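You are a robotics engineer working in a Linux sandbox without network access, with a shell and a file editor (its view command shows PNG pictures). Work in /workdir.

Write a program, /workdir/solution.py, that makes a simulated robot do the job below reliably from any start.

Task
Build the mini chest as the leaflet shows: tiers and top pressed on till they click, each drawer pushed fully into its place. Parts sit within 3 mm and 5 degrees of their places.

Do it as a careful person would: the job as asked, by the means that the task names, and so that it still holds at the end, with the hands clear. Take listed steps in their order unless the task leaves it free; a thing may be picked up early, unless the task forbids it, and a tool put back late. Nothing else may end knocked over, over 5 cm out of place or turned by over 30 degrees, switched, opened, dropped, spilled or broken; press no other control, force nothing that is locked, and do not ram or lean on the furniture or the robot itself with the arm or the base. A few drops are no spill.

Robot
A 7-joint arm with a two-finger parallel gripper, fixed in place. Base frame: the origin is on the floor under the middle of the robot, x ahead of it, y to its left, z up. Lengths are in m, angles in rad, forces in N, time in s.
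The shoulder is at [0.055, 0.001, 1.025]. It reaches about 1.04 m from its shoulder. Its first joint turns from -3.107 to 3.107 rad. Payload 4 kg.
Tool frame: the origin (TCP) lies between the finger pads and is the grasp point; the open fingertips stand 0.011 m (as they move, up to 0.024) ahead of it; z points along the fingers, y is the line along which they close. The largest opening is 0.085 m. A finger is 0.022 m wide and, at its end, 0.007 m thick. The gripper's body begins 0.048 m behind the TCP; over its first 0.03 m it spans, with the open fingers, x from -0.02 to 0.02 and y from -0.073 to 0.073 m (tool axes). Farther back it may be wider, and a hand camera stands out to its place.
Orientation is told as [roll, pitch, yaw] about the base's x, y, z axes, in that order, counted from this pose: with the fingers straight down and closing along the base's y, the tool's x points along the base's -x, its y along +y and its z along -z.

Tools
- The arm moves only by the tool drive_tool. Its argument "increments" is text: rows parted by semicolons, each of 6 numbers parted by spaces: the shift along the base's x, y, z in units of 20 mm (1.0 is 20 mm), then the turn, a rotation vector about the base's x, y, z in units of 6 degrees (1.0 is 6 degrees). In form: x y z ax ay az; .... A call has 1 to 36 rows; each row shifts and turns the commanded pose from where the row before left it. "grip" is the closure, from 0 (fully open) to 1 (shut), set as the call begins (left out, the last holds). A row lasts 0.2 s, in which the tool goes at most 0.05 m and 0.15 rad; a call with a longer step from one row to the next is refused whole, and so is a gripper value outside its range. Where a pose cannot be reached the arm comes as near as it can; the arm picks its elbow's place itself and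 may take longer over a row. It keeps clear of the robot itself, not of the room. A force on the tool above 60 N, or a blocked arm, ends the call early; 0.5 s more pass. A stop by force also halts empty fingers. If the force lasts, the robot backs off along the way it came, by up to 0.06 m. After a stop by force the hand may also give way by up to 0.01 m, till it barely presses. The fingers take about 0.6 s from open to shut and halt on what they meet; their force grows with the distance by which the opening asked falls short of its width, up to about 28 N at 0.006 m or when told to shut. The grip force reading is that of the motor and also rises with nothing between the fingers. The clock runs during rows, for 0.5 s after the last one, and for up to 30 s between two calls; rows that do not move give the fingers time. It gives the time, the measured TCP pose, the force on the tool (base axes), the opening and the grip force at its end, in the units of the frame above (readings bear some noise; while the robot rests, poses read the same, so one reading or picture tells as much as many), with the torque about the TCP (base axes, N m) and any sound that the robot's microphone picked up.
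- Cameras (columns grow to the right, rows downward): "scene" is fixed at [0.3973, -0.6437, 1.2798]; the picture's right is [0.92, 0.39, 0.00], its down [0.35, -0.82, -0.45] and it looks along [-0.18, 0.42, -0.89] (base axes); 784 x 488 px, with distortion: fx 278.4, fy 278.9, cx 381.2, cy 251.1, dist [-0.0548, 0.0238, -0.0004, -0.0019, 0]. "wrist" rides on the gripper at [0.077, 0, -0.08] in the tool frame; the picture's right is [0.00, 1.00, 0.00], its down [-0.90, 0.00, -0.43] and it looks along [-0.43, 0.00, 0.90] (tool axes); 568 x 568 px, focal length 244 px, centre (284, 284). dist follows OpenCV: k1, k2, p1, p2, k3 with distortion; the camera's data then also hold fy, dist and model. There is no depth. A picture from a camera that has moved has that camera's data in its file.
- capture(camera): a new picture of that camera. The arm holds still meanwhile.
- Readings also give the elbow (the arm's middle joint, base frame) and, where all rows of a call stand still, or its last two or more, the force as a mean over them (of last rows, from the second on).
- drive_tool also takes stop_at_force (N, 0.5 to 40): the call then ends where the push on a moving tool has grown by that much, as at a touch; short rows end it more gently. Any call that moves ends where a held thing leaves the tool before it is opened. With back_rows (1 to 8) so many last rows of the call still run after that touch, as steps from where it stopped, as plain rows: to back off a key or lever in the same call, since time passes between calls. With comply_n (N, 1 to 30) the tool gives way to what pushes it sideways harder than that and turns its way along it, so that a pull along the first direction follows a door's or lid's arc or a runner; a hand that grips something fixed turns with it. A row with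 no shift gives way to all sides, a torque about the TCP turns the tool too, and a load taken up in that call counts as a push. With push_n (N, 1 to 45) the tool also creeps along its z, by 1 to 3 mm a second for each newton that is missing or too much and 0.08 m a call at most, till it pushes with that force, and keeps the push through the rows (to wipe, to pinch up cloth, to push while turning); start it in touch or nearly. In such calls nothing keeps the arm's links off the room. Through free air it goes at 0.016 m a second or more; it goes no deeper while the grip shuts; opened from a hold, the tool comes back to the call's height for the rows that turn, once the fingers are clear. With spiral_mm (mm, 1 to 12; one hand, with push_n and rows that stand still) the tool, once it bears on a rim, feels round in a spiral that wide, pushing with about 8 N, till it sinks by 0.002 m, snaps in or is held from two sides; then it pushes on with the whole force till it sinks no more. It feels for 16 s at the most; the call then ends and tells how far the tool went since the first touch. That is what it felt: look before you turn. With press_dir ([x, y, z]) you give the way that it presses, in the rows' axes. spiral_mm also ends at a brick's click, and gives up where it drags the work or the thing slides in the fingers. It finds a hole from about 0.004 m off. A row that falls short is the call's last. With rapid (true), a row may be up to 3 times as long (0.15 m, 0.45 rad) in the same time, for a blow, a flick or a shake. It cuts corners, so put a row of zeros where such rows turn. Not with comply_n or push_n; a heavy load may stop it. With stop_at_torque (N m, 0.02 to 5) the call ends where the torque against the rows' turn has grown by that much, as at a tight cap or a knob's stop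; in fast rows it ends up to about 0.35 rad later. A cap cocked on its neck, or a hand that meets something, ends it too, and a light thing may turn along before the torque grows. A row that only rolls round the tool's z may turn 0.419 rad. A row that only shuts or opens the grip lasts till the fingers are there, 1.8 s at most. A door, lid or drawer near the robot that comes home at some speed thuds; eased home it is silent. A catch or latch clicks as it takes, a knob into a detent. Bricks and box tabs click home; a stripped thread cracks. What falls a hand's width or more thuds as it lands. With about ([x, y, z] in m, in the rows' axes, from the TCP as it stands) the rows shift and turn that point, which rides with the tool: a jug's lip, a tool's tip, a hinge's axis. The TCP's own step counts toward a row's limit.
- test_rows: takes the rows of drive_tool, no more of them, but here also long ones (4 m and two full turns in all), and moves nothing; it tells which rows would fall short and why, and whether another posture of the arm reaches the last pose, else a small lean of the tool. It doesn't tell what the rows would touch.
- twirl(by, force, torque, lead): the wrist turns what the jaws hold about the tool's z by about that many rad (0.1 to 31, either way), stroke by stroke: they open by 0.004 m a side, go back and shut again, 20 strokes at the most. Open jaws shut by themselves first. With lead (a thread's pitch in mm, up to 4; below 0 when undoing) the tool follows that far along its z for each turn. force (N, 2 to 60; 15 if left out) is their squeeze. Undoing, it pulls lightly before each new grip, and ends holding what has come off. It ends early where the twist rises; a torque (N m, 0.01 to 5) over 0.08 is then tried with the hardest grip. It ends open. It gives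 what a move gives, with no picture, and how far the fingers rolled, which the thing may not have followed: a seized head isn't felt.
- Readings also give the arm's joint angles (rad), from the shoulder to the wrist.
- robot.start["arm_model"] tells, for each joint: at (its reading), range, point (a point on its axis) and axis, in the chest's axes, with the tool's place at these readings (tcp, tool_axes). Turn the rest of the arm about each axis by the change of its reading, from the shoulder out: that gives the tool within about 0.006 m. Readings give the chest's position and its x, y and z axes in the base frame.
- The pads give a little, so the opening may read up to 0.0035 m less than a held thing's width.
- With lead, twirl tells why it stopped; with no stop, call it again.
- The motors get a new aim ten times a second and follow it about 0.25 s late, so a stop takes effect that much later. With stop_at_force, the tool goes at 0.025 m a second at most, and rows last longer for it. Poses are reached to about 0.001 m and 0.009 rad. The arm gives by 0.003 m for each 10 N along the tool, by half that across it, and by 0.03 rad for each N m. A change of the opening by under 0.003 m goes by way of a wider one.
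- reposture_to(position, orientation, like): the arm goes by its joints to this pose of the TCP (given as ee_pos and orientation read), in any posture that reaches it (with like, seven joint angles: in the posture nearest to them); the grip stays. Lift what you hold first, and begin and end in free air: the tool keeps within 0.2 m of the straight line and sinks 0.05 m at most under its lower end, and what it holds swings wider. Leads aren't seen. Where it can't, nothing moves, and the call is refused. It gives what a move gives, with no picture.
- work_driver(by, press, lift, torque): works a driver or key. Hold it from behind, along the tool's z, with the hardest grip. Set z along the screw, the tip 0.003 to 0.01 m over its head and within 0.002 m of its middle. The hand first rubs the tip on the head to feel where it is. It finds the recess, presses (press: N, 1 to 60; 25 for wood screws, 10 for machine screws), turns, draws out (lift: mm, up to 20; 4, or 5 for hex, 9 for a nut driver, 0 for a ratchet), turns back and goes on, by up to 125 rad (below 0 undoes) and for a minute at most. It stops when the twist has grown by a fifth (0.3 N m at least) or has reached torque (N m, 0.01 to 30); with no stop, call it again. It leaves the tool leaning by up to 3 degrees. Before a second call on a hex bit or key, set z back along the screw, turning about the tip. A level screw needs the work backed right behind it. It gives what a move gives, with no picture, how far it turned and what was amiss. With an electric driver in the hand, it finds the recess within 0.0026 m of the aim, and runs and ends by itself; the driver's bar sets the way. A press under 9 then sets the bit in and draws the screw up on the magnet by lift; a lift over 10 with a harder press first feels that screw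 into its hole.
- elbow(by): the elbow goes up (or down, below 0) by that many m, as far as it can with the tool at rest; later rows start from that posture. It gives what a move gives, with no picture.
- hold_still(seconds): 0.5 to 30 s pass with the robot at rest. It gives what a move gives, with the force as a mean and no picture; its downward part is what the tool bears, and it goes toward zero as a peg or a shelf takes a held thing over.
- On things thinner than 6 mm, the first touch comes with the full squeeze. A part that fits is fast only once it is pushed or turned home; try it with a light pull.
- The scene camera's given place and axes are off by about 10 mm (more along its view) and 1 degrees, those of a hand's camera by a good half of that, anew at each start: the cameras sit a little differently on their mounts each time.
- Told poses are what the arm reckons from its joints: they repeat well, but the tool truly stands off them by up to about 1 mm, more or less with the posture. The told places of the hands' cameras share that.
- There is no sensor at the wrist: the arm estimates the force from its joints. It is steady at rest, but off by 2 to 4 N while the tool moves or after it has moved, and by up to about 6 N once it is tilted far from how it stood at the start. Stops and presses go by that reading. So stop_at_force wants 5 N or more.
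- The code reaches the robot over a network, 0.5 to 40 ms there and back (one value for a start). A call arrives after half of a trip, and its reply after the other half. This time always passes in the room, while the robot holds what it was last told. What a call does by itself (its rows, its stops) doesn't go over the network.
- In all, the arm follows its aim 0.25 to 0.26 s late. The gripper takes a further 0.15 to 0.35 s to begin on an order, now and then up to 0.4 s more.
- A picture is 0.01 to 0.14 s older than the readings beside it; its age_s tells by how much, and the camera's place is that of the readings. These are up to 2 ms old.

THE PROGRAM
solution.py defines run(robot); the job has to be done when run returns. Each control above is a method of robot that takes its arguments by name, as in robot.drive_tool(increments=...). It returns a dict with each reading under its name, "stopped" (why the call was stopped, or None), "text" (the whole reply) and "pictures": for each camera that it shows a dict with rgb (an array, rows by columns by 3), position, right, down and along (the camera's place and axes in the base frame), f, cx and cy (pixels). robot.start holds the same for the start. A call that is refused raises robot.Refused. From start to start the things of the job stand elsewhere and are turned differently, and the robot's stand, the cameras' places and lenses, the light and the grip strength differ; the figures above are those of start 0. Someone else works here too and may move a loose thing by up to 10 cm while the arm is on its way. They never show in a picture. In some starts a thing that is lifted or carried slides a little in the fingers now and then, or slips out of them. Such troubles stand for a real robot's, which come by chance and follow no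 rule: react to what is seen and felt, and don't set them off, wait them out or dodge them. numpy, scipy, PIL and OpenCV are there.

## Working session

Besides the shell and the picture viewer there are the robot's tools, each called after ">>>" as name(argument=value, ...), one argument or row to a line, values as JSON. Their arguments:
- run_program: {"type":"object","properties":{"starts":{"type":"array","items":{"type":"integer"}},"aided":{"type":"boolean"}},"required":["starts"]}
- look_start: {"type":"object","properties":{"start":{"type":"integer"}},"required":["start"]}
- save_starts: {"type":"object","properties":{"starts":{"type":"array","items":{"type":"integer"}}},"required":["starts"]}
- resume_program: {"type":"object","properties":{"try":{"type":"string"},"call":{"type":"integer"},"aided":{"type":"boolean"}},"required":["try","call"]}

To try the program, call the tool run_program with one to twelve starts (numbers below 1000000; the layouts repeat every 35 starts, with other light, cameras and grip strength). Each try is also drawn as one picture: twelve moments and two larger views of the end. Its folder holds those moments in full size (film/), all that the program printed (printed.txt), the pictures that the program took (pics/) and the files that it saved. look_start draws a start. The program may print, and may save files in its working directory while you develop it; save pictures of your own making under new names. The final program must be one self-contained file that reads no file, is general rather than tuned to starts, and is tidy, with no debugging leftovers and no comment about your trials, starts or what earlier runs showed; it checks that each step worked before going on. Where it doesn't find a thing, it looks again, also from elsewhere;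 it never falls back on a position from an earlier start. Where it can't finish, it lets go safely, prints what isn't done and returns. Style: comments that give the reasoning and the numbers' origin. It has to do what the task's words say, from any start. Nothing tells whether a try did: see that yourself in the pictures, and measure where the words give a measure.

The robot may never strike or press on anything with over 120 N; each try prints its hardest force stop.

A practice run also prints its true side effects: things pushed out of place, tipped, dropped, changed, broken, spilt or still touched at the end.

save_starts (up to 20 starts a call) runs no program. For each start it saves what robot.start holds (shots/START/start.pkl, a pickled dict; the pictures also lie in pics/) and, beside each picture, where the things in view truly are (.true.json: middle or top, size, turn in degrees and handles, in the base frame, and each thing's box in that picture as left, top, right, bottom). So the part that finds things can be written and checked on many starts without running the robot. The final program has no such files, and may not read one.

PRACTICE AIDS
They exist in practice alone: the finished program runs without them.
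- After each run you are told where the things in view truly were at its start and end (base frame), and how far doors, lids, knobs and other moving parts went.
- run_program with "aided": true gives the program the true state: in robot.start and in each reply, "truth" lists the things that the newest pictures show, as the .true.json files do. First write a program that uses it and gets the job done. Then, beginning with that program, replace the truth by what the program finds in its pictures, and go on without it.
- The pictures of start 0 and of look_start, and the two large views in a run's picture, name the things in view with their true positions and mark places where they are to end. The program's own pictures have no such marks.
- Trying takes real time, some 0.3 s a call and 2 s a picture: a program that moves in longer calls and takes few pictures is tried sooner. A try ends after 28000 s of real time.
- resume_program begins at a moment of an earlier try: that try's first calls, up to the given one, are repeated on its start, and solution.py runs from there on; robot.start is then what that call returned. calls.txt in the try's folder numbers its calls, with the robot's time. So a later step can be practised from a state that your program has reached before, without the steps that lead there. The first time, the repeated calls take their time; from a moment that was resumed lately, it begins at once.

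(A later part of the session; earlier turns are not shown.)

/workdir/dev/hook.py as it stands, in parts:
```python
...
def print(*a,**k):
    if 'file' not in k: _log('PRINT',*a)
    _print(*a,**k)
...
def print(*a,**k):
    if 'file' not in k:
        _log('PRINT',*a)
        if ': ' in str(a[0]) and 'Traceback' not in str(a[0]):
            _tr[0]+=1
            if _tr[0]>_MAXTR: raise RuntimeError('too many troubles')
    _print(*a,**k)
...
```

View /workdir/dev/a.jpg

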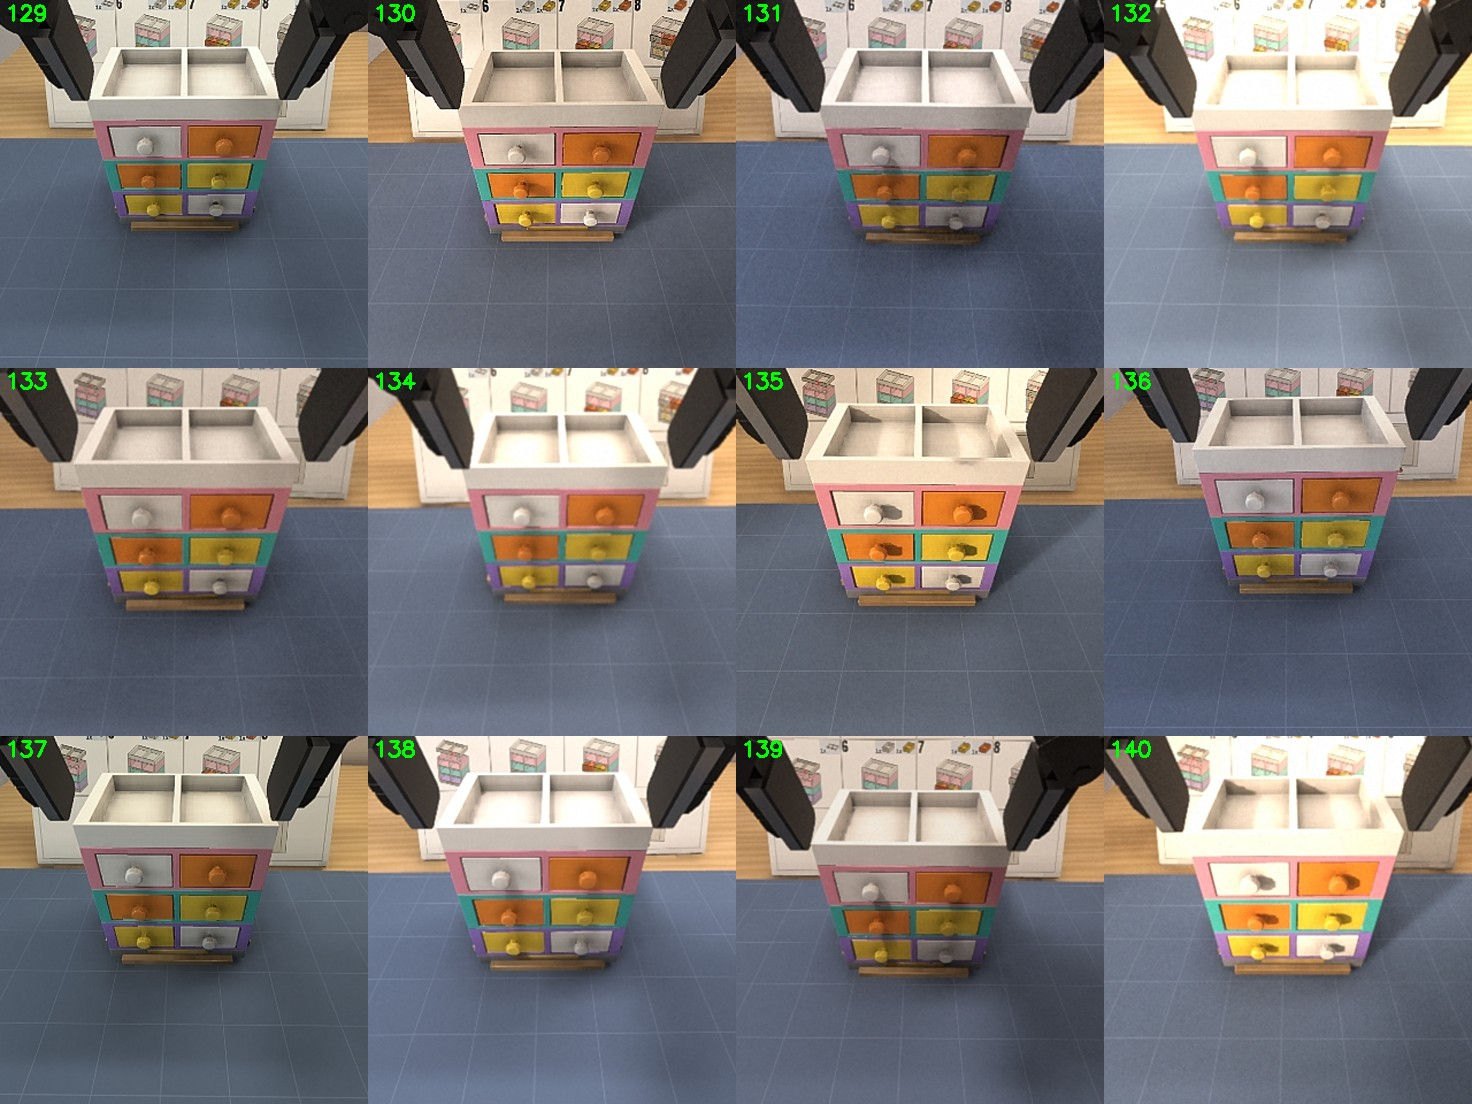

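>>> run_program(
  starts=[141,142,143,144,145,146,147,148,149,150,152,154],
)

```text
start 141: the program ran to its end; ended at 552 s after 333 calls; force stops 0; side effects: none; picture: runs/047_start141/film.png
truly, at the start (base frame, m): little yellow drawer middle [0.259, -0.747, 0.744], turned -5.0 degrees; little white drawer middle [0.427, -0.183, 0.744], turned -28.0 degrees; little orange drawer middle [0.629, -0.12, 0.744], turned -45.0 degrees; little yellow drawer middle [0.544, -0.067, 0.744], turned -138.0 degrees; little white drawer middle [0.163, -0.677, 0.741], turned -56.0 degrees; little orange drawer middle [0.359, -0.502, 0.744], turned 139.0 degrees; purple drawer tier middle [0.087, -0.547, 0.752], turned -7.0 degrees; teal drawer tier middle [0.727, -0.227, 0.752], turned 95.0 degrees; pink drawer tier middle [0.332, -0.307, 0.752], turned 104.0 degrees; trinket top middle [0.58, -0.304, 0.738], turned -45.0 degrees; blue project board middle [0.414, -0.364, 0.729], turned -135.0 degrees; drawer plinth middle [0.456, -0.406, 0.739], turned -135.0 degrees
truly, at the end (base frame, m): little yellow drawer middle [0.431, -0.423, 0.801], turned -135.0 degrees; little white drawer middle [0.431, -0.423, 0.761], turned -135.0 degrees; little orange drawer middle [0.473, -0.381, 0.801], turned -135.0 degrees; little yellow drawer middle [0.474, -0.38, 0.761], turned -135.0 degrees; little white drawer middle [0.473, -0.381, 0.842], turned -135.0 degrees; little orange drawer middle [0.431, -0.423, 0.842], turned -135.0 degrees; purple drawer tier middle [0.457, -0.407, 0.766], turned -135.0 degrees; teal drawer tier middle [0.457, -0.407, 0.806], turned -135.0 degrees; pink drawer tier middle [0.457, -0.407, 0.846], turned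 -135.0 degrees; trinket top middle [0.457, -0.407, 0.872], turned 45.0 degrees; blue project board middle [0.414, -0.364, 0.729], turned -135.0 degrees; drawer plinth middle [0.457, -0.407, 0.739], turned -135.0 degrees; mini chest leaflet middle [0.612, -0.577, 0.853], turned -131.0 degrees
The chest is built.

start 142: the program ran to its end; ended at 493 s after 316 calls; force stops 0; side effects: none; picture: runs/047_start142/film.png
truly, at the start (base frame, m): little yellow drawer middle [0.286, -0.821, 0.74], turned 20.0 degrees; little white drawer middle [0.507, -0.226, 0.744], turned -146.0 degrees; little orange drawer middle [0.68, -0.201, 0.744], turned -24.0 degrees; little yellow drawer middle [0.608, -0.077, 0.743], turned 137.0 degrees; little white drawer middle [0.254, -0.64, 0.744], turned 123.0 degrees; little orange drawer middle [0.425, -0.62, 0.744], turned 145.0 degrees; purple drawer tier middle [0.279, -0.474, 0.752], turned -32.0 degrees; teal drawer tier middle [0.766, -0.28, 0.752], turned -135.0 degrees; pink drawer tier middle [0.423, -0.324, 0.752], turned -157.0 degrees; trinket top middle [0.651, -0.375, 0.738], turned -45.0 degrees; blue project board middle [0.485, -0.435, 0.729], turned -135.0 degrees; drawer plinth middle [0.527, -0.477, 0.739], turned -135.0 degrees
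truly, at the end (base frame, m): little yellow drawer middle [0.501, -0.494, 0.801], turned -135.0 degrees; little white drawer middle [0.544, -0.451, 0.842], turned -135.0 degrees; little orange drawer middle [0.544, -0.451, 0.801], turned -135.0 degrees; little yellow drawer middle [0.544, -0.451, 0.761], turned -135.0 degrees; little white drawer middle [0.501, -0.494, 0.761], turned -135.0 degrees; little orange drawer middle [0.501, -0.494, 0.842], turned -135.0 degrees; purple drawer tier middle [0.527, -0.478, 0.766], turned -135.0 degrees; teal drawer tier middle [0.527, -0.478, 0.806], turned -135.0 degrees; pink drawer tier middle [0.527, -0.478, 0.846], turned -135.0 degrees; trinket top middle [0.527, -0.478, 0.872], turned 45.0 degrees; blue project board middle [0.485, -0.435, 0.729], turned -135.0 degrees; drawer plinth middle [0.527, -0.478, 0.739], turned -135.0 degrees; mini chest leaflet middle [0.678, -0.634, 0.853], turned -136.0 degrees
The chest is built.

start 143: the program ran to its end; ended at 515 s after 305 calls; force stops 0; side effects: none; picture: runs/047_start143/film.png
truly, at the start (base frame, m): little yellow drawer middle [0.267, -0.746, 0.743], turned 174.0 degrees; little white drawer middle [0.381, -0.259, 0.744], turned -114.0 degrees; little orange drawer middle [0.61, -0.221, 0.744], turned -27.0 degrees; little yellow drawer middle [0.537, -0.066, 0.744], turned -37.0 degrees; little white drawer middle [0.015, -0.612, 0.741], turned 126.0 degrees; little orange drawer middle [0.179, -0.691, 0.744], turned 134.0 degrees; purple drawer tier middle [0.207, -0.472, 0.752], turned -135.0 degrees; teal drawer tier middle [0.733, -0.316, 0.749], turned -156.0 degrees; pink drawer tier middle [0.29, -0.602, 0.752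], turned -42.0 degrees; trinket top middle [0.545, -0.339, 0.738], turned -45.0 degrees; blue project board middle [0.378, -0.399, 0.729], turned -135.0 degrees; drawer plinth middle [0.421, -0.442, 0.739], turned -135.0 degrees; mini chest leaflet middle [0.577, -0.616, 0.853], turned -132.0 degrees
truly, at the end (base frame, m): little yellow drawer middle [0.395, -0.458, 0.801], turned -136.0 degrees; little white drawer middle [0.438, -0.416, 0.842], turned -135.0 degrees; little orange drawer middle [0.438, -0.416, 0.801], turned -135.0 degrees; little yellow drawer middle [0.438, -0.415, 0.761], turned -135.0 degrees; little white drawer middle [0.395, -0.459, 0.761], turned -135.0 degrees; little orange drawer middle [0.395, -0.458, 0.842], turned -135.0 degrees; purple drawer tier middle [0.422, -0.442, 0.766], turned -135.0 degrees; teal drawer tier middle [0.422, -0.442, 0.806], turned -135.0 degrees; pink drawer tier middle [0.422, -0.442, 0.846], turned -135.0 degrees; trinket top middle [0.422, -0.442, 0.872], turned 45.0 degrees; blue project board middle [0.378, -0.399, 0.729], turned -135.0 degrees; drawer plinth middle [0.422, -0.442, 0.739], turned -135.0 degrees; mini chest leaflet middle [0.577, -0.616, 0.853], turned -132.0 degrees
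The chest is built.

start 144: the program ran to its end; ended at 583 s after 366 calls; force stops 0; side effects: none; picture: runs/047_start144/film.png
truly, at the start (base frame, m): little yellow drawer middle [0.211, -0.741, 0.744], turned 70.0 degrees; little white drawer middle [0.362, -0.323, 0.744], turned 112.0 degrees; little orange drawer middle [0.629, -0.191, 0.744], turned -45.0 degrees; little yellow drawer middle [0.587, -0.097, 0.744], turned -126.0 degrees; little white drawer middle [0.148, -0.52, 0.744], turned -58.0 degrees; little orange drawer middle [0.097, -0.622, 0.744], turned 57.0 degrees; purple drawer tier middle [0.292, -0.444, 0.752], turned -66.0 degrees; teal drawer tier middle [0.743, -0.332, 0.752], turned 124.0 degrees; pink drawer tier middle [0.345, -0.609, 0.752], turned -135.0 degrees; trinket top middle [0.58, -0.375, 0.738], turned -45.0 degrees; blue project board middle [0.414, -0.435, 0.729], turned -135.0 degrees; drawer plinth middle [0.456, -0.477, 0.739], turned -135.0 degrees; mini chest leaflet middle [0.615, -0.632, 0.853], turned -137.0 degrees
truly, at the end (base frame, m): little yellow drawer middle [0.43, -0.494, 0.801], turned -135.0 degrees; little white drawer middle [0.473, -0.451, 0.842], turned -135.0 degrees; little orange drawer middle [0.473, -0.452, 0.801], turned -135.0 degrees; little yellow drawer middle [0.473, -0.452, 0.761], turned -135.0 degrees; little white drawer middle [0.43, -0.494, 0.761], turned -136.0 degrees; little orange drawer middle [0.431, -0.494, 0.842], turned -135.0 degrees; purple drawer tier middle [0.456, -0.478, 0.766], turned -135.0 degrees; teal drawer tier middle [0.456, -0.478, 0.806], turned -135.0 degrees; pink drawer tier middle [0.456, -0.478, 0.846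], turned -135.0 degrees; trinket top middle [0.456, -0.478, 0.872], turned 45.0 degrees; blue project board middle [0.414, -0.435, 0.729], turned -135.0 degrees; drawer plinth middle [0.456, -0.478, 0.739], turned -135.0 degrees; mini chest leaflet middle [0.615, -0.632, 0.853], turned -137.0 degrees
left drawer of row 1: the white drawer lies otherwise than it seemed
right drawer of row 1: the white drawer slipped out of the fingers
right drawer of row 3: the orange drawer slipped out of the fingers
The chest is built.

start 145: the program ran to its end; ended at 506 s after 305 calls; force stops 0; side effects: none; picture: runs/047_start145/film.png
truly, at the start (base frame, m): little yellow drawer middle [0.18, -0.712, 0.744], turned 47.0 degrees; little white drawer middle [0.434, -0.125, 0.744], turned -21.0 degrees; little orange drawer middle [0.558, -0.084, 0.744], turned 48.0 degrees; little yellow drawer middle [0.288, -0.287, 0.744], turned 63.0 degrees; little white drawer middle [0.043, -0.466, 0.744], turned -145.0 degrees; little orange drawer middle [0.015, -0.587, 0.742], turned -133.0 degrees; purple drawer tier middle [0.187, -0.407, 0.752], turned 62.0 degrees; teal drawer tier middle [0.598, -0.212, 0.752], turned 41.0 degrees; pink drawer tier middle [0.232, -0.59, 0.752], turned 122.0 degrees; trinket top middle [0.509, -0.304, 0.738], turned -45.0 degrees; hand vacuum middle [-0.489, -0.346, 0.976], turned -37.0 degrees
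truly, at the end (base frame, m): little yellow drawer middle [0.36, -0.423, 0.801], turned -135.0 degrees; little white drawer middle [0.402, -0.381, 0.842], turned -135.0 degrees; little orange drawer middle [0.402, -0.381, 0.801], turned -135.0 degrees; little yellow drawer middle [0.402, -0.381, 0.761], turned -135.0 degrees; little white drawer middle [0.359, -0.424, 0.761], turned -135.0 degrees; little orange drawer middle [0.359, -0.424, 0.842], turned -135.0 degrees; purple drawer tier middle [0.386, -0.407, 0.766], turned -135.0 degrees; teal drawer tier middle [0.386, -0.407, 0.806], turned -135.0 degrees; pink drawer tier middle [0.386, -0.407, 0.846], turned -135.0 degrees; trinket top middle [0.386, -0.407, 0.872], turned 45.0 degrees; blue project board middle [0.343, -0.364, 0.729], turned -135.0 degrees; drawer plinth middle [0.386, -0.407, 0.739], turned -135.0 degrees; mini chest leaflet middle [0.553, -0.544, 0.853], turned -134.0 degrees
The chest is built.

start 146: the program ran to its end; ended at 532 s after 311 calls; force stops 0; side effects: none; picture: runs/047_start146/film.png
truly, at the start (base frame, m): little yellow drawer middle [0.643, -0.567, 0.735], turned 84.0 degrees; little white drawer middle [0.485, -0.056, 0.744], turned -91.0 degrees; little orange drawer middle [0.53, 0.21, 0.744], turned 0.0 degrees; little yellow drawer middle [0.472, 0.047, 0.744], turned -73.0 degrees; little white drawer middle [0.431, -0.459, 0.744], turned 138.0 degrees; little orange drawer middle [0.758, -0.452, 0.735], turned -162.0 degrees; purple drawer tier middle [0.464, -0.29, 0.752], turned -102.0 degrees; teal drawer tier middle [0.663, 0.21, 0.752], turned 169.0 degrees; pink drawer tier middle [0.612, -0.282, 0.752], turned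 93.0 degrees; trinket top middle [0.482, -0.147, 0.738], turned -179.0 degrees; blue project board middle [0.55, -0.115, 0.729], turned -90.0 degrees; drawer plinth middle [0.61, -0.115, 0.739], turned -90.0 degrees; mini chest leaflet middle [0.833, -0.107, 0.853], turned -89.0 degrees
truly, at the end (base frame, m): little yellow drawer middle [0.604, -0.145, 0.801], turned -90.0 degrees; little white drawer middle [0.604, -0.085, 0.842], turned -90.0 degrees; little orange drawer middle [0.604, -0.085, 0.801], turned -90.0 degrees; little yellow drawer middle [0.604, -0.085, 0.761], turned -90.0 degrees; little white drawer middle [0.604, -0.146, 0.761], turned -90.0 degrees; little orange drawer middle [0.604, -0.145, 0.842], turned -90.0 degrees; purple drawer tier middle [0.611, -0.115, 0.766], turned -90.0 degrees; teal drawer tier middle [0.611, -0.115, 0.806], turned -90.0 degrees; pink drawer tier middle [0.611, -0.115, 0.846], turned -90.0 degrees; trinket top middle [0.611, -0.115, 0.872], turned 90.0 degrees; blue project board middle [0.55, -0.115, 0.729], turned -90.0 degrees; drawer plinth middle [0.611, -0.115, 0.739], turned -90.0 degrees; mini chest leaflet middle [0.833, -0.107, 0.853], turned -89.0 degrees
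The chest is built.

start 147: the program ran to its end; ended at 520 s after 312 calls; force stops 0; side effects: none; picture: runs/047_start147/film.png
truly, at the start (base frame, m): little yellow drawer middle [0.138, -0.729, 0.744], turned 136.0 degrees; little white drawer middle [0.334, -0.187, 0.744], turned -164.0 degrees; little orange drawer middle [0.51, -0.17, 0.744], turned -53.0 degrees; little yellow drawer middle [0.422, -0.086, 0.744], turned -80.0 degrees; little white drawer middle [0.239, -0.347, 0.744], turned -48.0 degrees; little orange drawer middle [0.136, -0.334, 0.743], turned 141.0 degrees; purple drawer tier middle [0.076, -0.486, 0.752], turned -37.0 degrees; teal drawer tier middle [0.66, -0.321, 0.749], turned -100.0 degrees; pink drawer tier middle [0.231, -0.55, 0.752], turned 54.0 degrees; trinket top middle [0.474, -0.339, 0.738], turned -45.0 degrees; drawer plinth middle [0.35, -0.442, 0.739], turned -135.0 degrees; blue project board middle [0.308, -0.399, 0.729], turned -135.0 degrees; mini chest leaflet middle [0.491, -0.603, 0.853], turned -134.0 degrees
truly, at the end (base frame, m): little yellow drawer middle [0.368, -0.415, 0.761], turned -135.0 degrees; little white drawer middle [0.368, -0.415, 0.842], turned -135.0 degrees; little orange drawer middle [0.368, -0.415, 0.801], turned -135.0 degrees; little yellow drawer middle [0.325, -0.458, 0.801], turned -135.0 degrees; little white drawer middle [0.325, -0.458, 0.761], turned -135.0 degrees; little orange drawer middle [0.325, -0.458, 0.842], turned -135.0 degrees; purple drawer tier middle [0.351, -0.442, 0.766], turned -135.0 degrees; teal drawer tier middle [0.351, -0.442, 0.806], turned -135.0 degrees; pink drawer tier middle [0.351, -0.442, 0.846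], turned -135.0 degrees; trinket top middle [0.351, -0.442, 0.872], turned 45.0 degrees; blue project board middle [0.308, -0.399, 0.729], turned -135.0 degrees; drawer plinth middle [0.351, -0.442, 0.739], turned -135.0 degrees; mini chest leaflet middle [0.491, -0.603, 0.853], turned -134.0 degrees
pink tier: the pink tier lies otherwise than it seemed
pink tier: the pink tier lies otherwise than it seemed
The chest is built.

start 148: the program ran to its end; ended at 501 s after 300 calls; force stops 0; side effects: none; picture: runs/047_start148/film.png
truly, at the start (base frame, m): little yellow drawer middle [0.17, -0.42, 0.744], turned -161.0 degrees; little white drawer middle [0.404, -0.241, 0.744], turned 57.0 degrees; little orange drawer middle [0.594, -0.156, 0.744], turned -45.0 degrees; little yellow drawer middle [0.486, -0.104, 0.744], turned -90.0 degrees; little white drawer middle [0.059, -0.531, 0.744], turned 59.0 degrees; little orange drawer middle [0.287, -0.772, 0.74], turned 33.0 degrees; purple drawer tier middle [0.3, -0.319, 0.752], turned -36.0 degrees; teal drawer tier middle [0.673, -0.252, 0.752], turned -7.0 degrees; pink drawer tier middle [0.109, -0.676, 0.752], turned 33.0 degrees; trinket top middle [0.545, -0.339, 0.738], turned -45.0 degrees; blue project board middle [0.378, -0.399, 0.729], turned -135.0 degrees; drawer plinth middle [0.421, -0.442, 0.739], turned -135.0 degrees; mini chest leaflet middle [0.572, -0.616, 0.853], turned -134.0 degrees
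truly, at the end (base frame, m): little yellow drawer middle [0.396, -0.458, 0.801], turned -135.0 degrees; little white drawer middle [0.438, -0.416, 0.842], turned -135.0 degrees; little orange drawer middle [0.438, -0.416, 0.801], turned -135.0 degrees; little yellow drawer middle [0.438, -0.416, 0.761], turned -135.0 degrees; little white drawer middle [0.396, -0.458, 0.761], turned -135.0 degrees; little orange drawer middle [0.396, -0.458, 0.842], turned -135.0 degrees; purple drawer tier middle [0.422, -0.442, 0.766], turned -135.0 degrees; teal drawer tier middle [0.422, -0.442, 0.806], turned -135.0 degrees; pink drawer tier middle [0.422, -0.442, 0.846], turned -135.0 degrees; trinket top middle [0.422, -0.442, 0.872], turned 45.0 degrees; blue project board middle [0.378, -0.399, 0.729], turned -135.0 degrees; drawer plinth middle [0.422, -0.442, 0.739], turned -135.0 degrees; mini chest leaflet middle [0.572, -0.616, 0.853], turned -134.0 degrees
The chest is built.

start 149: the program ran to its end; ended at 532 s after 333 calls; force stops 0; side effects: none; picture: runs/047_start149/film.png
truly, at the start (base frame, m): little yellow drawer middle [0.272, -0.807, 0.744], turned 163.0 degrees; little white drawer middle [0.453, -0.262, 0.744], turned -127.0 degrees; little orange drawer middle [0.377, -0.392, 0.744], turned -1.0 degrees; little yellow drawer middle [0.527, -0.159, 0.744], turned -45.0 degrees; little white drawer middle [-0.007, -0.651, 0.742], turned -75.0 degrees; little orange drawer middle [0.087, -0.742, 0.742], turned -106.0 degrees; purple drawer tier middle [0.185, -0.536, 0.752], turned -27.0 degrees; teal drawer tier middle [0.622, -0.264, 0.752], turned -32.0 degrees; pink drawer tier middle [0.31, -0.645, 0.752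], turned -135.0 degrees; trinket top middle [0.543, -0.38, 0.738], turned -45.0 degrees; blue project board middle [0.378, -0.47, 0.729], turned -135.0 degrees
truly, at the end (base frame, m): little yellow drawer middle [0.396, -0.529, 0.801], turned -135.0 degrees; little white drawer middle [0.396, -0.529, 0.761], turned -135.0 degrees; little orange drawer middle [0.439, -0.486, 0.801], turned -135.0 degrees; little yellow drawer middle [0.438, -0.486, 0.761], turned -135.0 degrees; little white drawer middle [0.438, -0.486, 0.842], turned -135.0 degrees; little orange drawer middle [0.396, -0.529, 0.842], turned -135.0 degrees; purple drawer tier middle [0.422, -0.513, 0.766], turned -135.0 degrees; teal drawer tier middle [0.422, -0.513, 0.806], turned -135.0 degrees; pink drawer tier middle [0.422, -0.513, 0.846], turned -135.0 degrees; trinket top middle [0.422, -0.513, 0.872], turned 45.0 degrees; blue project board middle [0.378, -0.47, 0.729], turned -135.0 degrees; drawer plinth middle [0.422, -0.513, 0.739], turned -135.0 degrees; mini chest leaflet middle [0.575, -0.669, 0.853], turned -133.0 degrees
The chest is built.

start 150: the program ran to its end; ended at 502 s after 318 calls; force stops 0; side effects: none; picture: runs/047_start150/film.png
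truly, at the start (base frame, m): little yellow drawer middle [0.354, -0.774, 0.74], turned -12.0 degrees; little white drawer middle [0.494, -0.183, 0.744], turned 101.0 degrees; little orange drawer middle [0.664, -0.156, 0.744], turned -45.0 degrees; little yellow drawer middle [0.597, -0.089, 0.744], turned -45.0 degrees; little white drawer middle [0.113, -0.57, 0.744], turned -31.0 degrees; little orange drawer middle [0.158, -0.682, 0.741], turned -58.0 degrees; purple drawer tier middle [0.221, -0.461, 0.752], turned 132.0 degrees; teal drawer tier middle [0.731, -0.245, 0.752], turned -135.0 degrees; pink drawer tier middle [0.334, -0.573, 0.752], turned -163.0 degrees; trinket top middle [0.615, -0.339, 0.738], turned -45.0 degrees; blue project board middle [0.449, -0.399, 0.729], turned -135.0 degrees; drawer plinth middle [0.492, -0.442, 0.739], turned -135.0 degrees
truly, at the end (base frame, m): little yellow drawer middle [0.466, -0.459, 0.801], turned -135.0 degrees; little white drawer middle [0.467, -0.458, 0.761], turned -135.0 degrees; little orange drawer middle [0.509, -0.415, 0.801], turned -135.0 degrees; little yellow drawer middle [0.509, -0.415, 0.761], turned -135.0 degrees; little white drawer middle [0.509, -0.415, 0.842], turned -135.0 degrees; little orange drawer middle [0.466, -0.458, 0.842], turned -135.0 degrees; purple drawer tier middle [0.493, -0.442, 0.766], turned -135.0 degrees; teal drawer tier middle [0.493, -0.442, 0.806], turned -135.0 degrees; pink drawer tier middle [0.493, -0.442, 0.846], turned -135.0 degrees; trinket top middle [0.493, -0.442, 0.872], turned 45.0 degrees; blue project board middle [0.449, -0.399, 0.729], turned -135.0 degrees; drawer plinth middle [0.493, -0.442, 0.739], turned -135.0 degrees; mini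 chest leaflet middle [0.636, -0.63, 0.853], turned -136.0 degrees
left drawer of row 1: the yellow drawer lies otherwise than it seemed
The chest is built.

start 152: the program ran to its end; ended at 506 s after 308 calls; force stops 0; side effects: none; picture: runs/047_start152/film.png
truly, at the start (base frame, m): little yellow drawer middle [0.319, -0.674, 0.744], turned -44.0 degrees; little white drawer middle [0.522, -0.09, 0.744], turned -117.0 degrees; little orange drawer middle [0.664, -0.085, 0.744], turned -45.0 degrees; little yellow drawer middle [0.581, 0.007, 0.744], turned 172.0 degrees; little white drawer middle [0.092, -0.486, 0.744], turned 107.0 degrees; little orange drawer middle [0.148, -0.6, 0.741], turned 179.0 degrees; purple drawer tier middle [0.292, -0.347, 0.752], turned 95.0 degrees; teal drawer tier middle [0.786, -0.181, 0.752], turned 136.0 degrees; pink drawer tier middle [0.381, -0.503, 0.752], turned -135.0 degrees; trinket top middle [0.588, -0.256, 0.738], turned -27.0 degrees; hand vacuum middle [-0.382, -0.311, 0.976], turned -37.0 degrees
truly, at the end (base frame, m): little yellow drawer middle [0.466, -0.388, 0.801], turned -135.0 degrees; little white drawer middle [0.508, -0.346, 0.842], turned -135.0 degrees; little orange drawer middle [0.509, -0.345, 0.801], turned -135.0 degrees; little yellow drawer middle [0.508, -0.345, 0.761], turned -135.0 degrees; little white drawer middle [0.465, -0.389, 0.761], turned -135.0 degrees; little orange drawer middle [0.465, -0.388, 0.842], turned -135.0 degrees; purple drawer tier middle [0.492, -0.372, 0.766], turned -135.0 degrees; teal drawer tier middle [0.492, -0.372, 0.806], turned -135.0 degrees; pink drawer tier middle [0.492, -0.372, 0.846], turned -135.0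 degrees; trinket top middle [0.492, -0.372, 0.872], turned 45.0 degrees; blue project board middle [0.449, -0.329, 0.729], turned -135.0 degrees; drawer plinth middle [0.492, -0.372, 0.739], turned -135.0 degrees; mini chest leaflet middle [0.638, -0.55, 0.853], turned -132.0 degrees
left drawer of row 3: the white drawer slipped out of the fingers
The chest is built.

start 154: the program ran to its end; ended at 461 s after 285 calls; force stops 0; side effects: none; picture: runs/047_start154/film.png
truly, at the start (base frame, m): little yellow drawer middle [0.061, -0.701, 0.735], turned -113.0 degrees; little white drawer middle [0.464, -0.348, 0.744], turned -177.0 degrees; little orange drawer middle [0.664, -0.226, 0.744], turned -45.0 degrees; little yellow drawer middle [0.595, -0.127, 0.744], turned 13.0 degrees; little white drawer middle [0.188, -0.552, 0.744], turned -151.0 degrees; little orange drawer middle [0.223, -0.798, 0.742], turned -160.0 degrees; purple drawer tier middle [0.308, -0.467, 0.752], turned -108.0 degrees; teal drawer tier middle [0.731, -0.316, 0.752], turned -135.0 degrees; pink drawer tier middle [0.389, -0.631, 0.752], turned -25.0 degrees; trinket top middle [0.615, -0.41, 0.738], turned -45.0 degrees; blue project board middle [0.449, -0.47, 0.729], turned -135.0 degrees; drawer plinth middle [0.492, -0.512, 0.739], turned -135.0 degrees; mini chest leaflet middle [0.658, -0.646, 0.853], turned -135.0 degrees
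truly, at the end (base frame, m): little yellow drawer middle [0.509, -0.487, 0.761], turned -135.0 degrees; little white drawer middle [0.466, -0.529, 0.761], turned -135.0 degrees; little orange drawer middle [0.509, -0.487, 0.801], turned -135.0 degrees; little yellow drawer middle [0.466, -0.53, 0.801], turned -135.0 degrees; little white drawer middle [0.508, -0.487, 0.842], turned -135.0 degrees; little orange drawer middle [0.466, -0.53, 0.842], turned -135.0 degrees; purple drawer tier middle [0.492, -0.513, 0.766], turned -135.0 degrees; teal drawer tier middle [0.492, -0.513, 0.806], turned -135.0 degrees; pink drawer tier middle [0.492, -0.513, 0.846], turned -135.0 degrees; trinket top middle [0.492, -0.513, 0.872], turned 45.0 degrees; blue project board middle [0.449, -0.47, 0.729], turned -135.0 degrees; drawer plinth middle [0.492, -0.513, 0.739], turned -135.0 degrees; mini chest leaflet middle [0.658, -0.646, 0.853], turned -135.0 degrees
teal tier: the teal tier slipped out of the fingers
The chest is built.
```

```bash
cd /workdir && cmp solution.py runs/047_start154/solution.py && cmp solution.py runs/046_start129/solution.py && cat src/*.py | cmp - solution.py && echo "same file" && cp solution.py solution_final_047.py
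python3 - <<'E'
import glob,cv2,numpy as np,os,re
ims=[]
for s in [141,142,143,144,145,146,147,148,149,150,152,154]:
    f=sorted(glob.glob(f'runs/047_start{s}/pics/*_wrist.png'))[-1]
    im=cv2.imread(f)[::-1,::-1][150:470,124:444].copy()
    im=cv2.resize(im,None,fx=1.15,fy=1.15,interpolation=cv2.INTER_CUBIC)
    cv2.putText(im,str(s),(5,20),0,0.7,(0,255,0),2)
    ims.append(im)
cv2.imwrite('dev/a.jpg',np.vstack([np.hstack(ims[i:i+4]) for i in (0,4,8)]),[1,90])
tot={}
for d in sorted(glob.glob('runs/04[67]_start*')):
    t=open(d+'/printed.txt').read()
    for k in ('slipped out','does not sit','lies otherwise','did not close','Not done','is built'):
        n=t.count(k)
        if n: tot.setdefault(k,[]).append((d.split('start')[1],n))
for k,v in tot.items(): print(k,sum(n for _,n in v),'in',len(v),'tries',v if k!='is built' else '')
E
head -5 runs/047_start144/calls.txt | cut -c1-300; grep -c -i thud runs/04[67]_start*/calls.txt | grep -v ':0'
```

```text
same file
lies otherwise 10 in 9 tries [('129', 1), ('132', 1), ('135', 1), ('136', 1), ('137', 1), ('138', 1), ('144', 1), ('147', 2), ('150', 1)]
is built 24 in 24 tries 
slipped out 11 in 8 tries [('131', 1), ('135', 2), ('136', 2), ('138', 1), ('139', 1), ('144', 2), ('152', 1), ('154', 1)]
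did not close 1 in 1 tries [('132', 1)]
does not sit 5 in 4 tries [('133', 1), ('135', 1), ('136', 2), ('138', 1)]
1 6.9 s test_rows
2 11.7 s drive_tool
3 11.7 s capture
4 13.2 s test_rows
5 17.2 s drive_tool
```

View /workdir/dev/a.jpg

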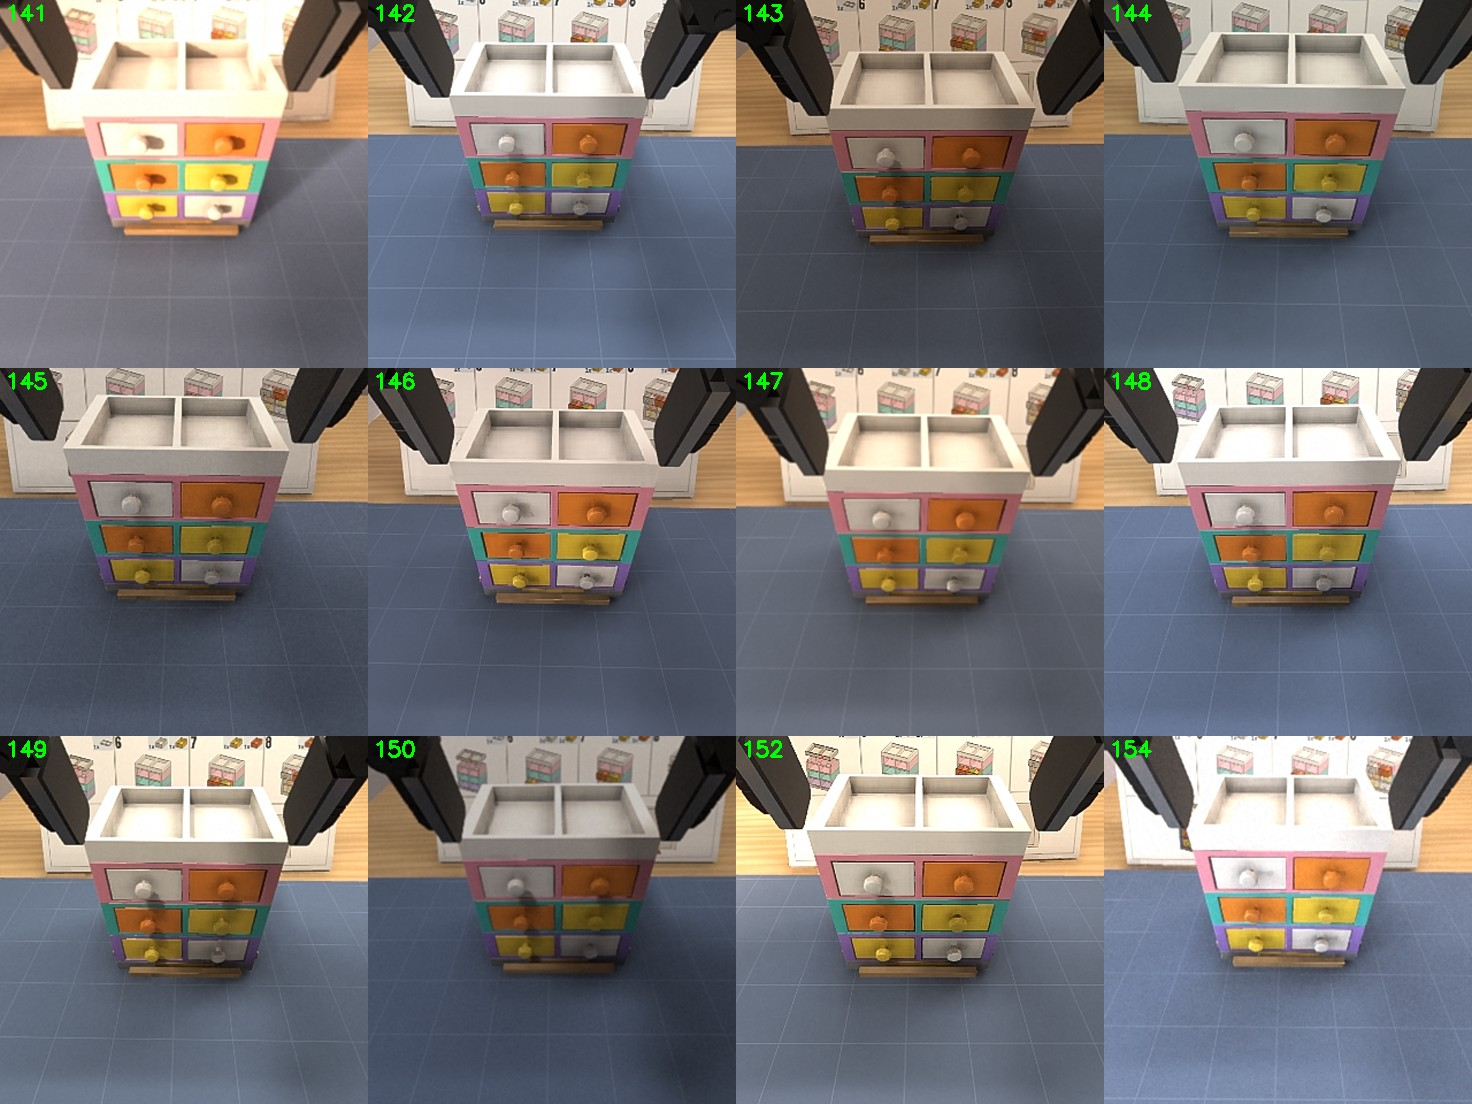

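```bash
cd /workdir && python3 - <<'E'
import numpy as np
# start: chest yaw, chest centre (mm), drawer centres (mm), as reported truly at the end
R={129:(-90,611,-65,[604,-95,604,-95,604,-35,604,-35,604,-36,604,-95]),
130:(-135,492,-442,[466,-459,509,-415,509,-416,508,-416,466,-459,466,-459]),
131:(-135,493,-513,[467,-529,509,-486,467,-529,509,-486,467,-529,509,-486]),
132:(-135,457,-478,[431,-494,431,-494,473,-451,473,-451,473,-451,431,-494]),
133:(-135,492,-443,[465,-459,465,-459,466,-459,508,-417,508,-417,508,-417]),
134:(-135,527,-407,[501,-424,500,-424,544,-381,543,-382,543,-382,500,-424]),
135:(-90,561,-115,[554,-145,554,-86,554,-85,554,-86,554,-146,554,-146]),
136:(-135,563,-443,[536,-460,536,-459,536,-459,578,-417,579,-416,579,-417]),
137:(-135,350,-514,[324,-530,324,-530,367,-487,367,-487,367,-487,324,-530]),
138:(-135,386,-407,[360,-424,360,-423,402,-381,402,-381,403,-381,360,-423]),
139:(-135,492,-372,[466,-388,509,-345,466,-388,508,-346,466,-388,508,-345]),
140:(-135,421,-513,[395,-530,395,-530,437,-487,438,-487,438,-487,395,-530]),
141:(-135,457,-407,[431,-423,431,-423,473,-381,474,-380,473,-381,431,-423]),
142:(-135,527,-478,[501,-494,544,-451,544,-451,544,-451,501,-494,501,-494]),
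143:(-135,422,-442,[395,-458,438,-416,438,-416,438,-415,395,-459,395,-458]),
144:(-135,456,-478,[430,-494,473,-451,473,-452,473,-452,430,-494,431,-494]),
145:(-135,386,-407,[360,-423,402,-381,402,-381,402,-381,359,-424,359,-424]),
146:(-90,611,-115,[604,-145,604,-85,604,-85,604,-85,604,-146,604,-145]),
147:(-135,351,-442,[368,-415,368,-415,368,-415,325,-458,325,-458,325,-458]),
148:(-135,422,-442,[396,-458,438,-416,438,-416,438,-416,396,-458,396,-458]),
149:(-135,422,-513,[396,-529,396,-529,439,-486,438,-486,438,-486,396,-529]),
150:(-135,493,-442,[466,-459,467,-458,509,-415,509,-415,509,-415,466,-458]),
152:(-135,492,-372,[466,-388,508,-346,509,-345,508,-345,465,-389,465,-388]),
154:(-135,492,-513,[509,-487,466,-529,509,-487,466,-530,508,-487,466,-530])}
worst=[]
for s,(a,x,y,d) in R.items():
    a=np.radians(a); M=np.array([[np.cos(a),-np.sin(a)],[np.sin(a),np.cos(a)]])
    l=(np.reshape(d,(6,2))-(x,y))@M
    worst.append(np.hypot(abs(l[:,0])-30.25,l[:,1]+7).max())
print(len(worst),'tries; worst drawer offset per try (mm):',np.round(worst,1))
import glob,cv2
fs=sorted(glob.glob('runs/046_start132/pics/*_wrist.png'))
print([f.split('/')[-1][:3] for f in fs])
sel=fs[11:27]
ims=[]
for f in sel:
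    im=cv2.resize(cv2.imread(f),(300,300),interpolation=cv2.INTER_AREA); cv2.putText(im,f.split('/')[-1][:3],(5,20),0,0.7,(0,255,0),2); ims.append(im)
cv2.imwrite('dev/a.jpg',np.vstack([np.hstack(ims[i:i+4]) for i in (0,4,8,12)]),[1,88])
E
```

```text
24 tries; worst drawer offset per try (mm): [1.2 0.9 0.8 0.8 0.8 1.4 1.2 1.5 0.9 0.7 0.9 0.7 0.9 0.9 0.9 1.4 0.9 0.8
 0.9 0.6 0.9 0.9 0.9 0.7]
['000', '004', '008', '012', '015', '019', '027', '031', '034', '038', '041', '046', '054', '057', '070', '080', '088', '096', '099', '111', '121', '125', '132', '135', '147', '154', '157', '167', '172', '181', '188', '198', '205', '213', '219', '230', '234', '238', '246', '252', '263', '266', '270', '278', '284', '295', '298', '308', '315', '323', '329', '340', '344', '354', '361', '368', '374', '385', '389', '399', '406', '413', '420', '430', '433']
```

View /workdir/dev/a.jpg

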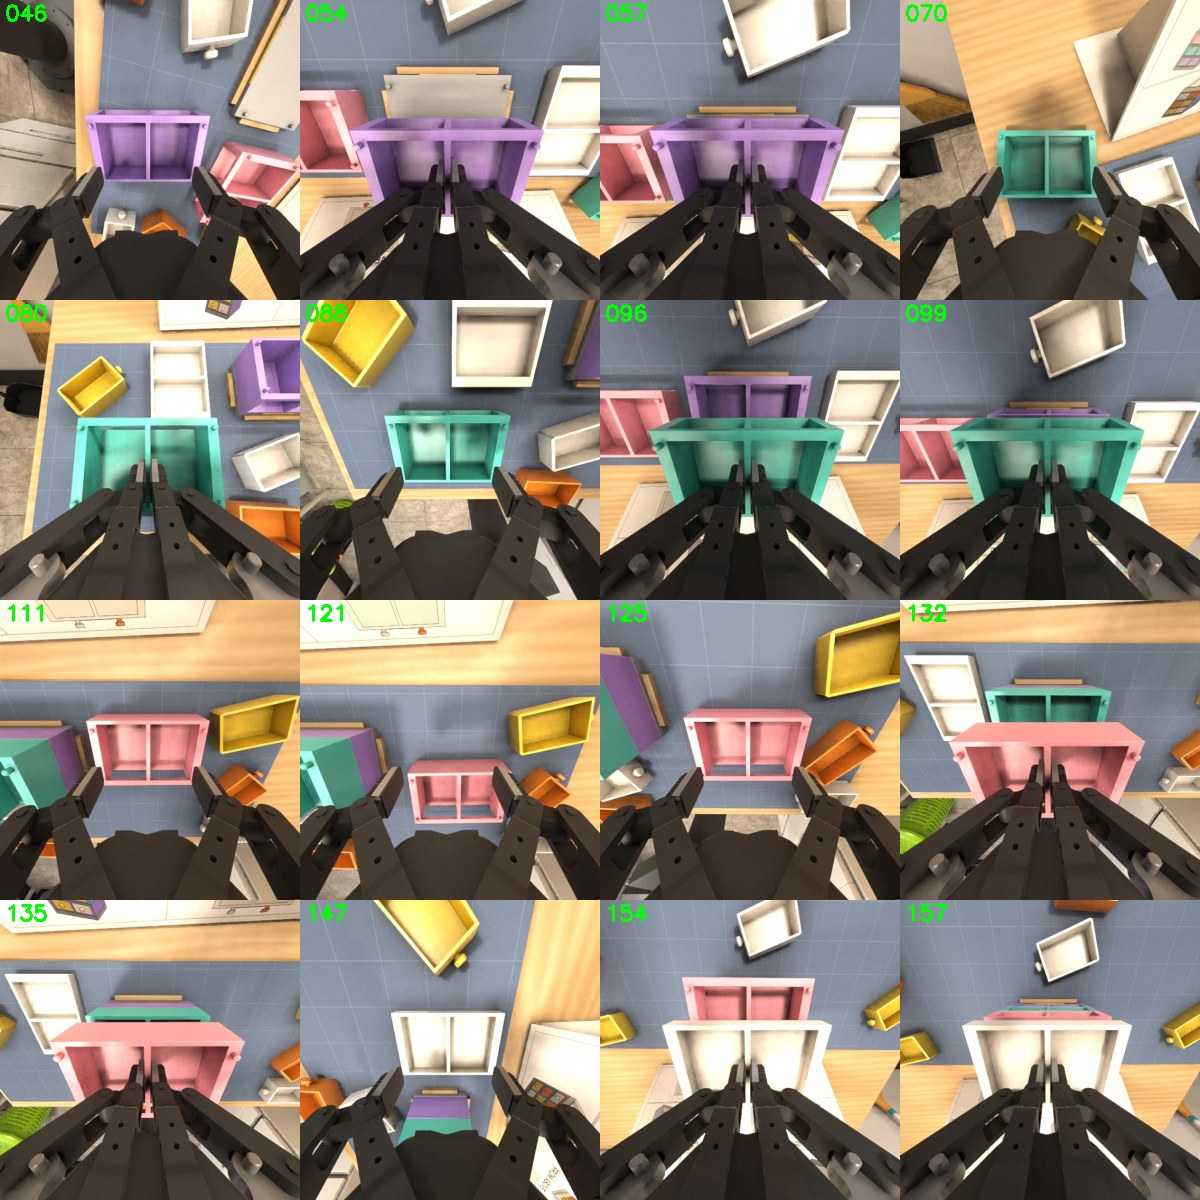

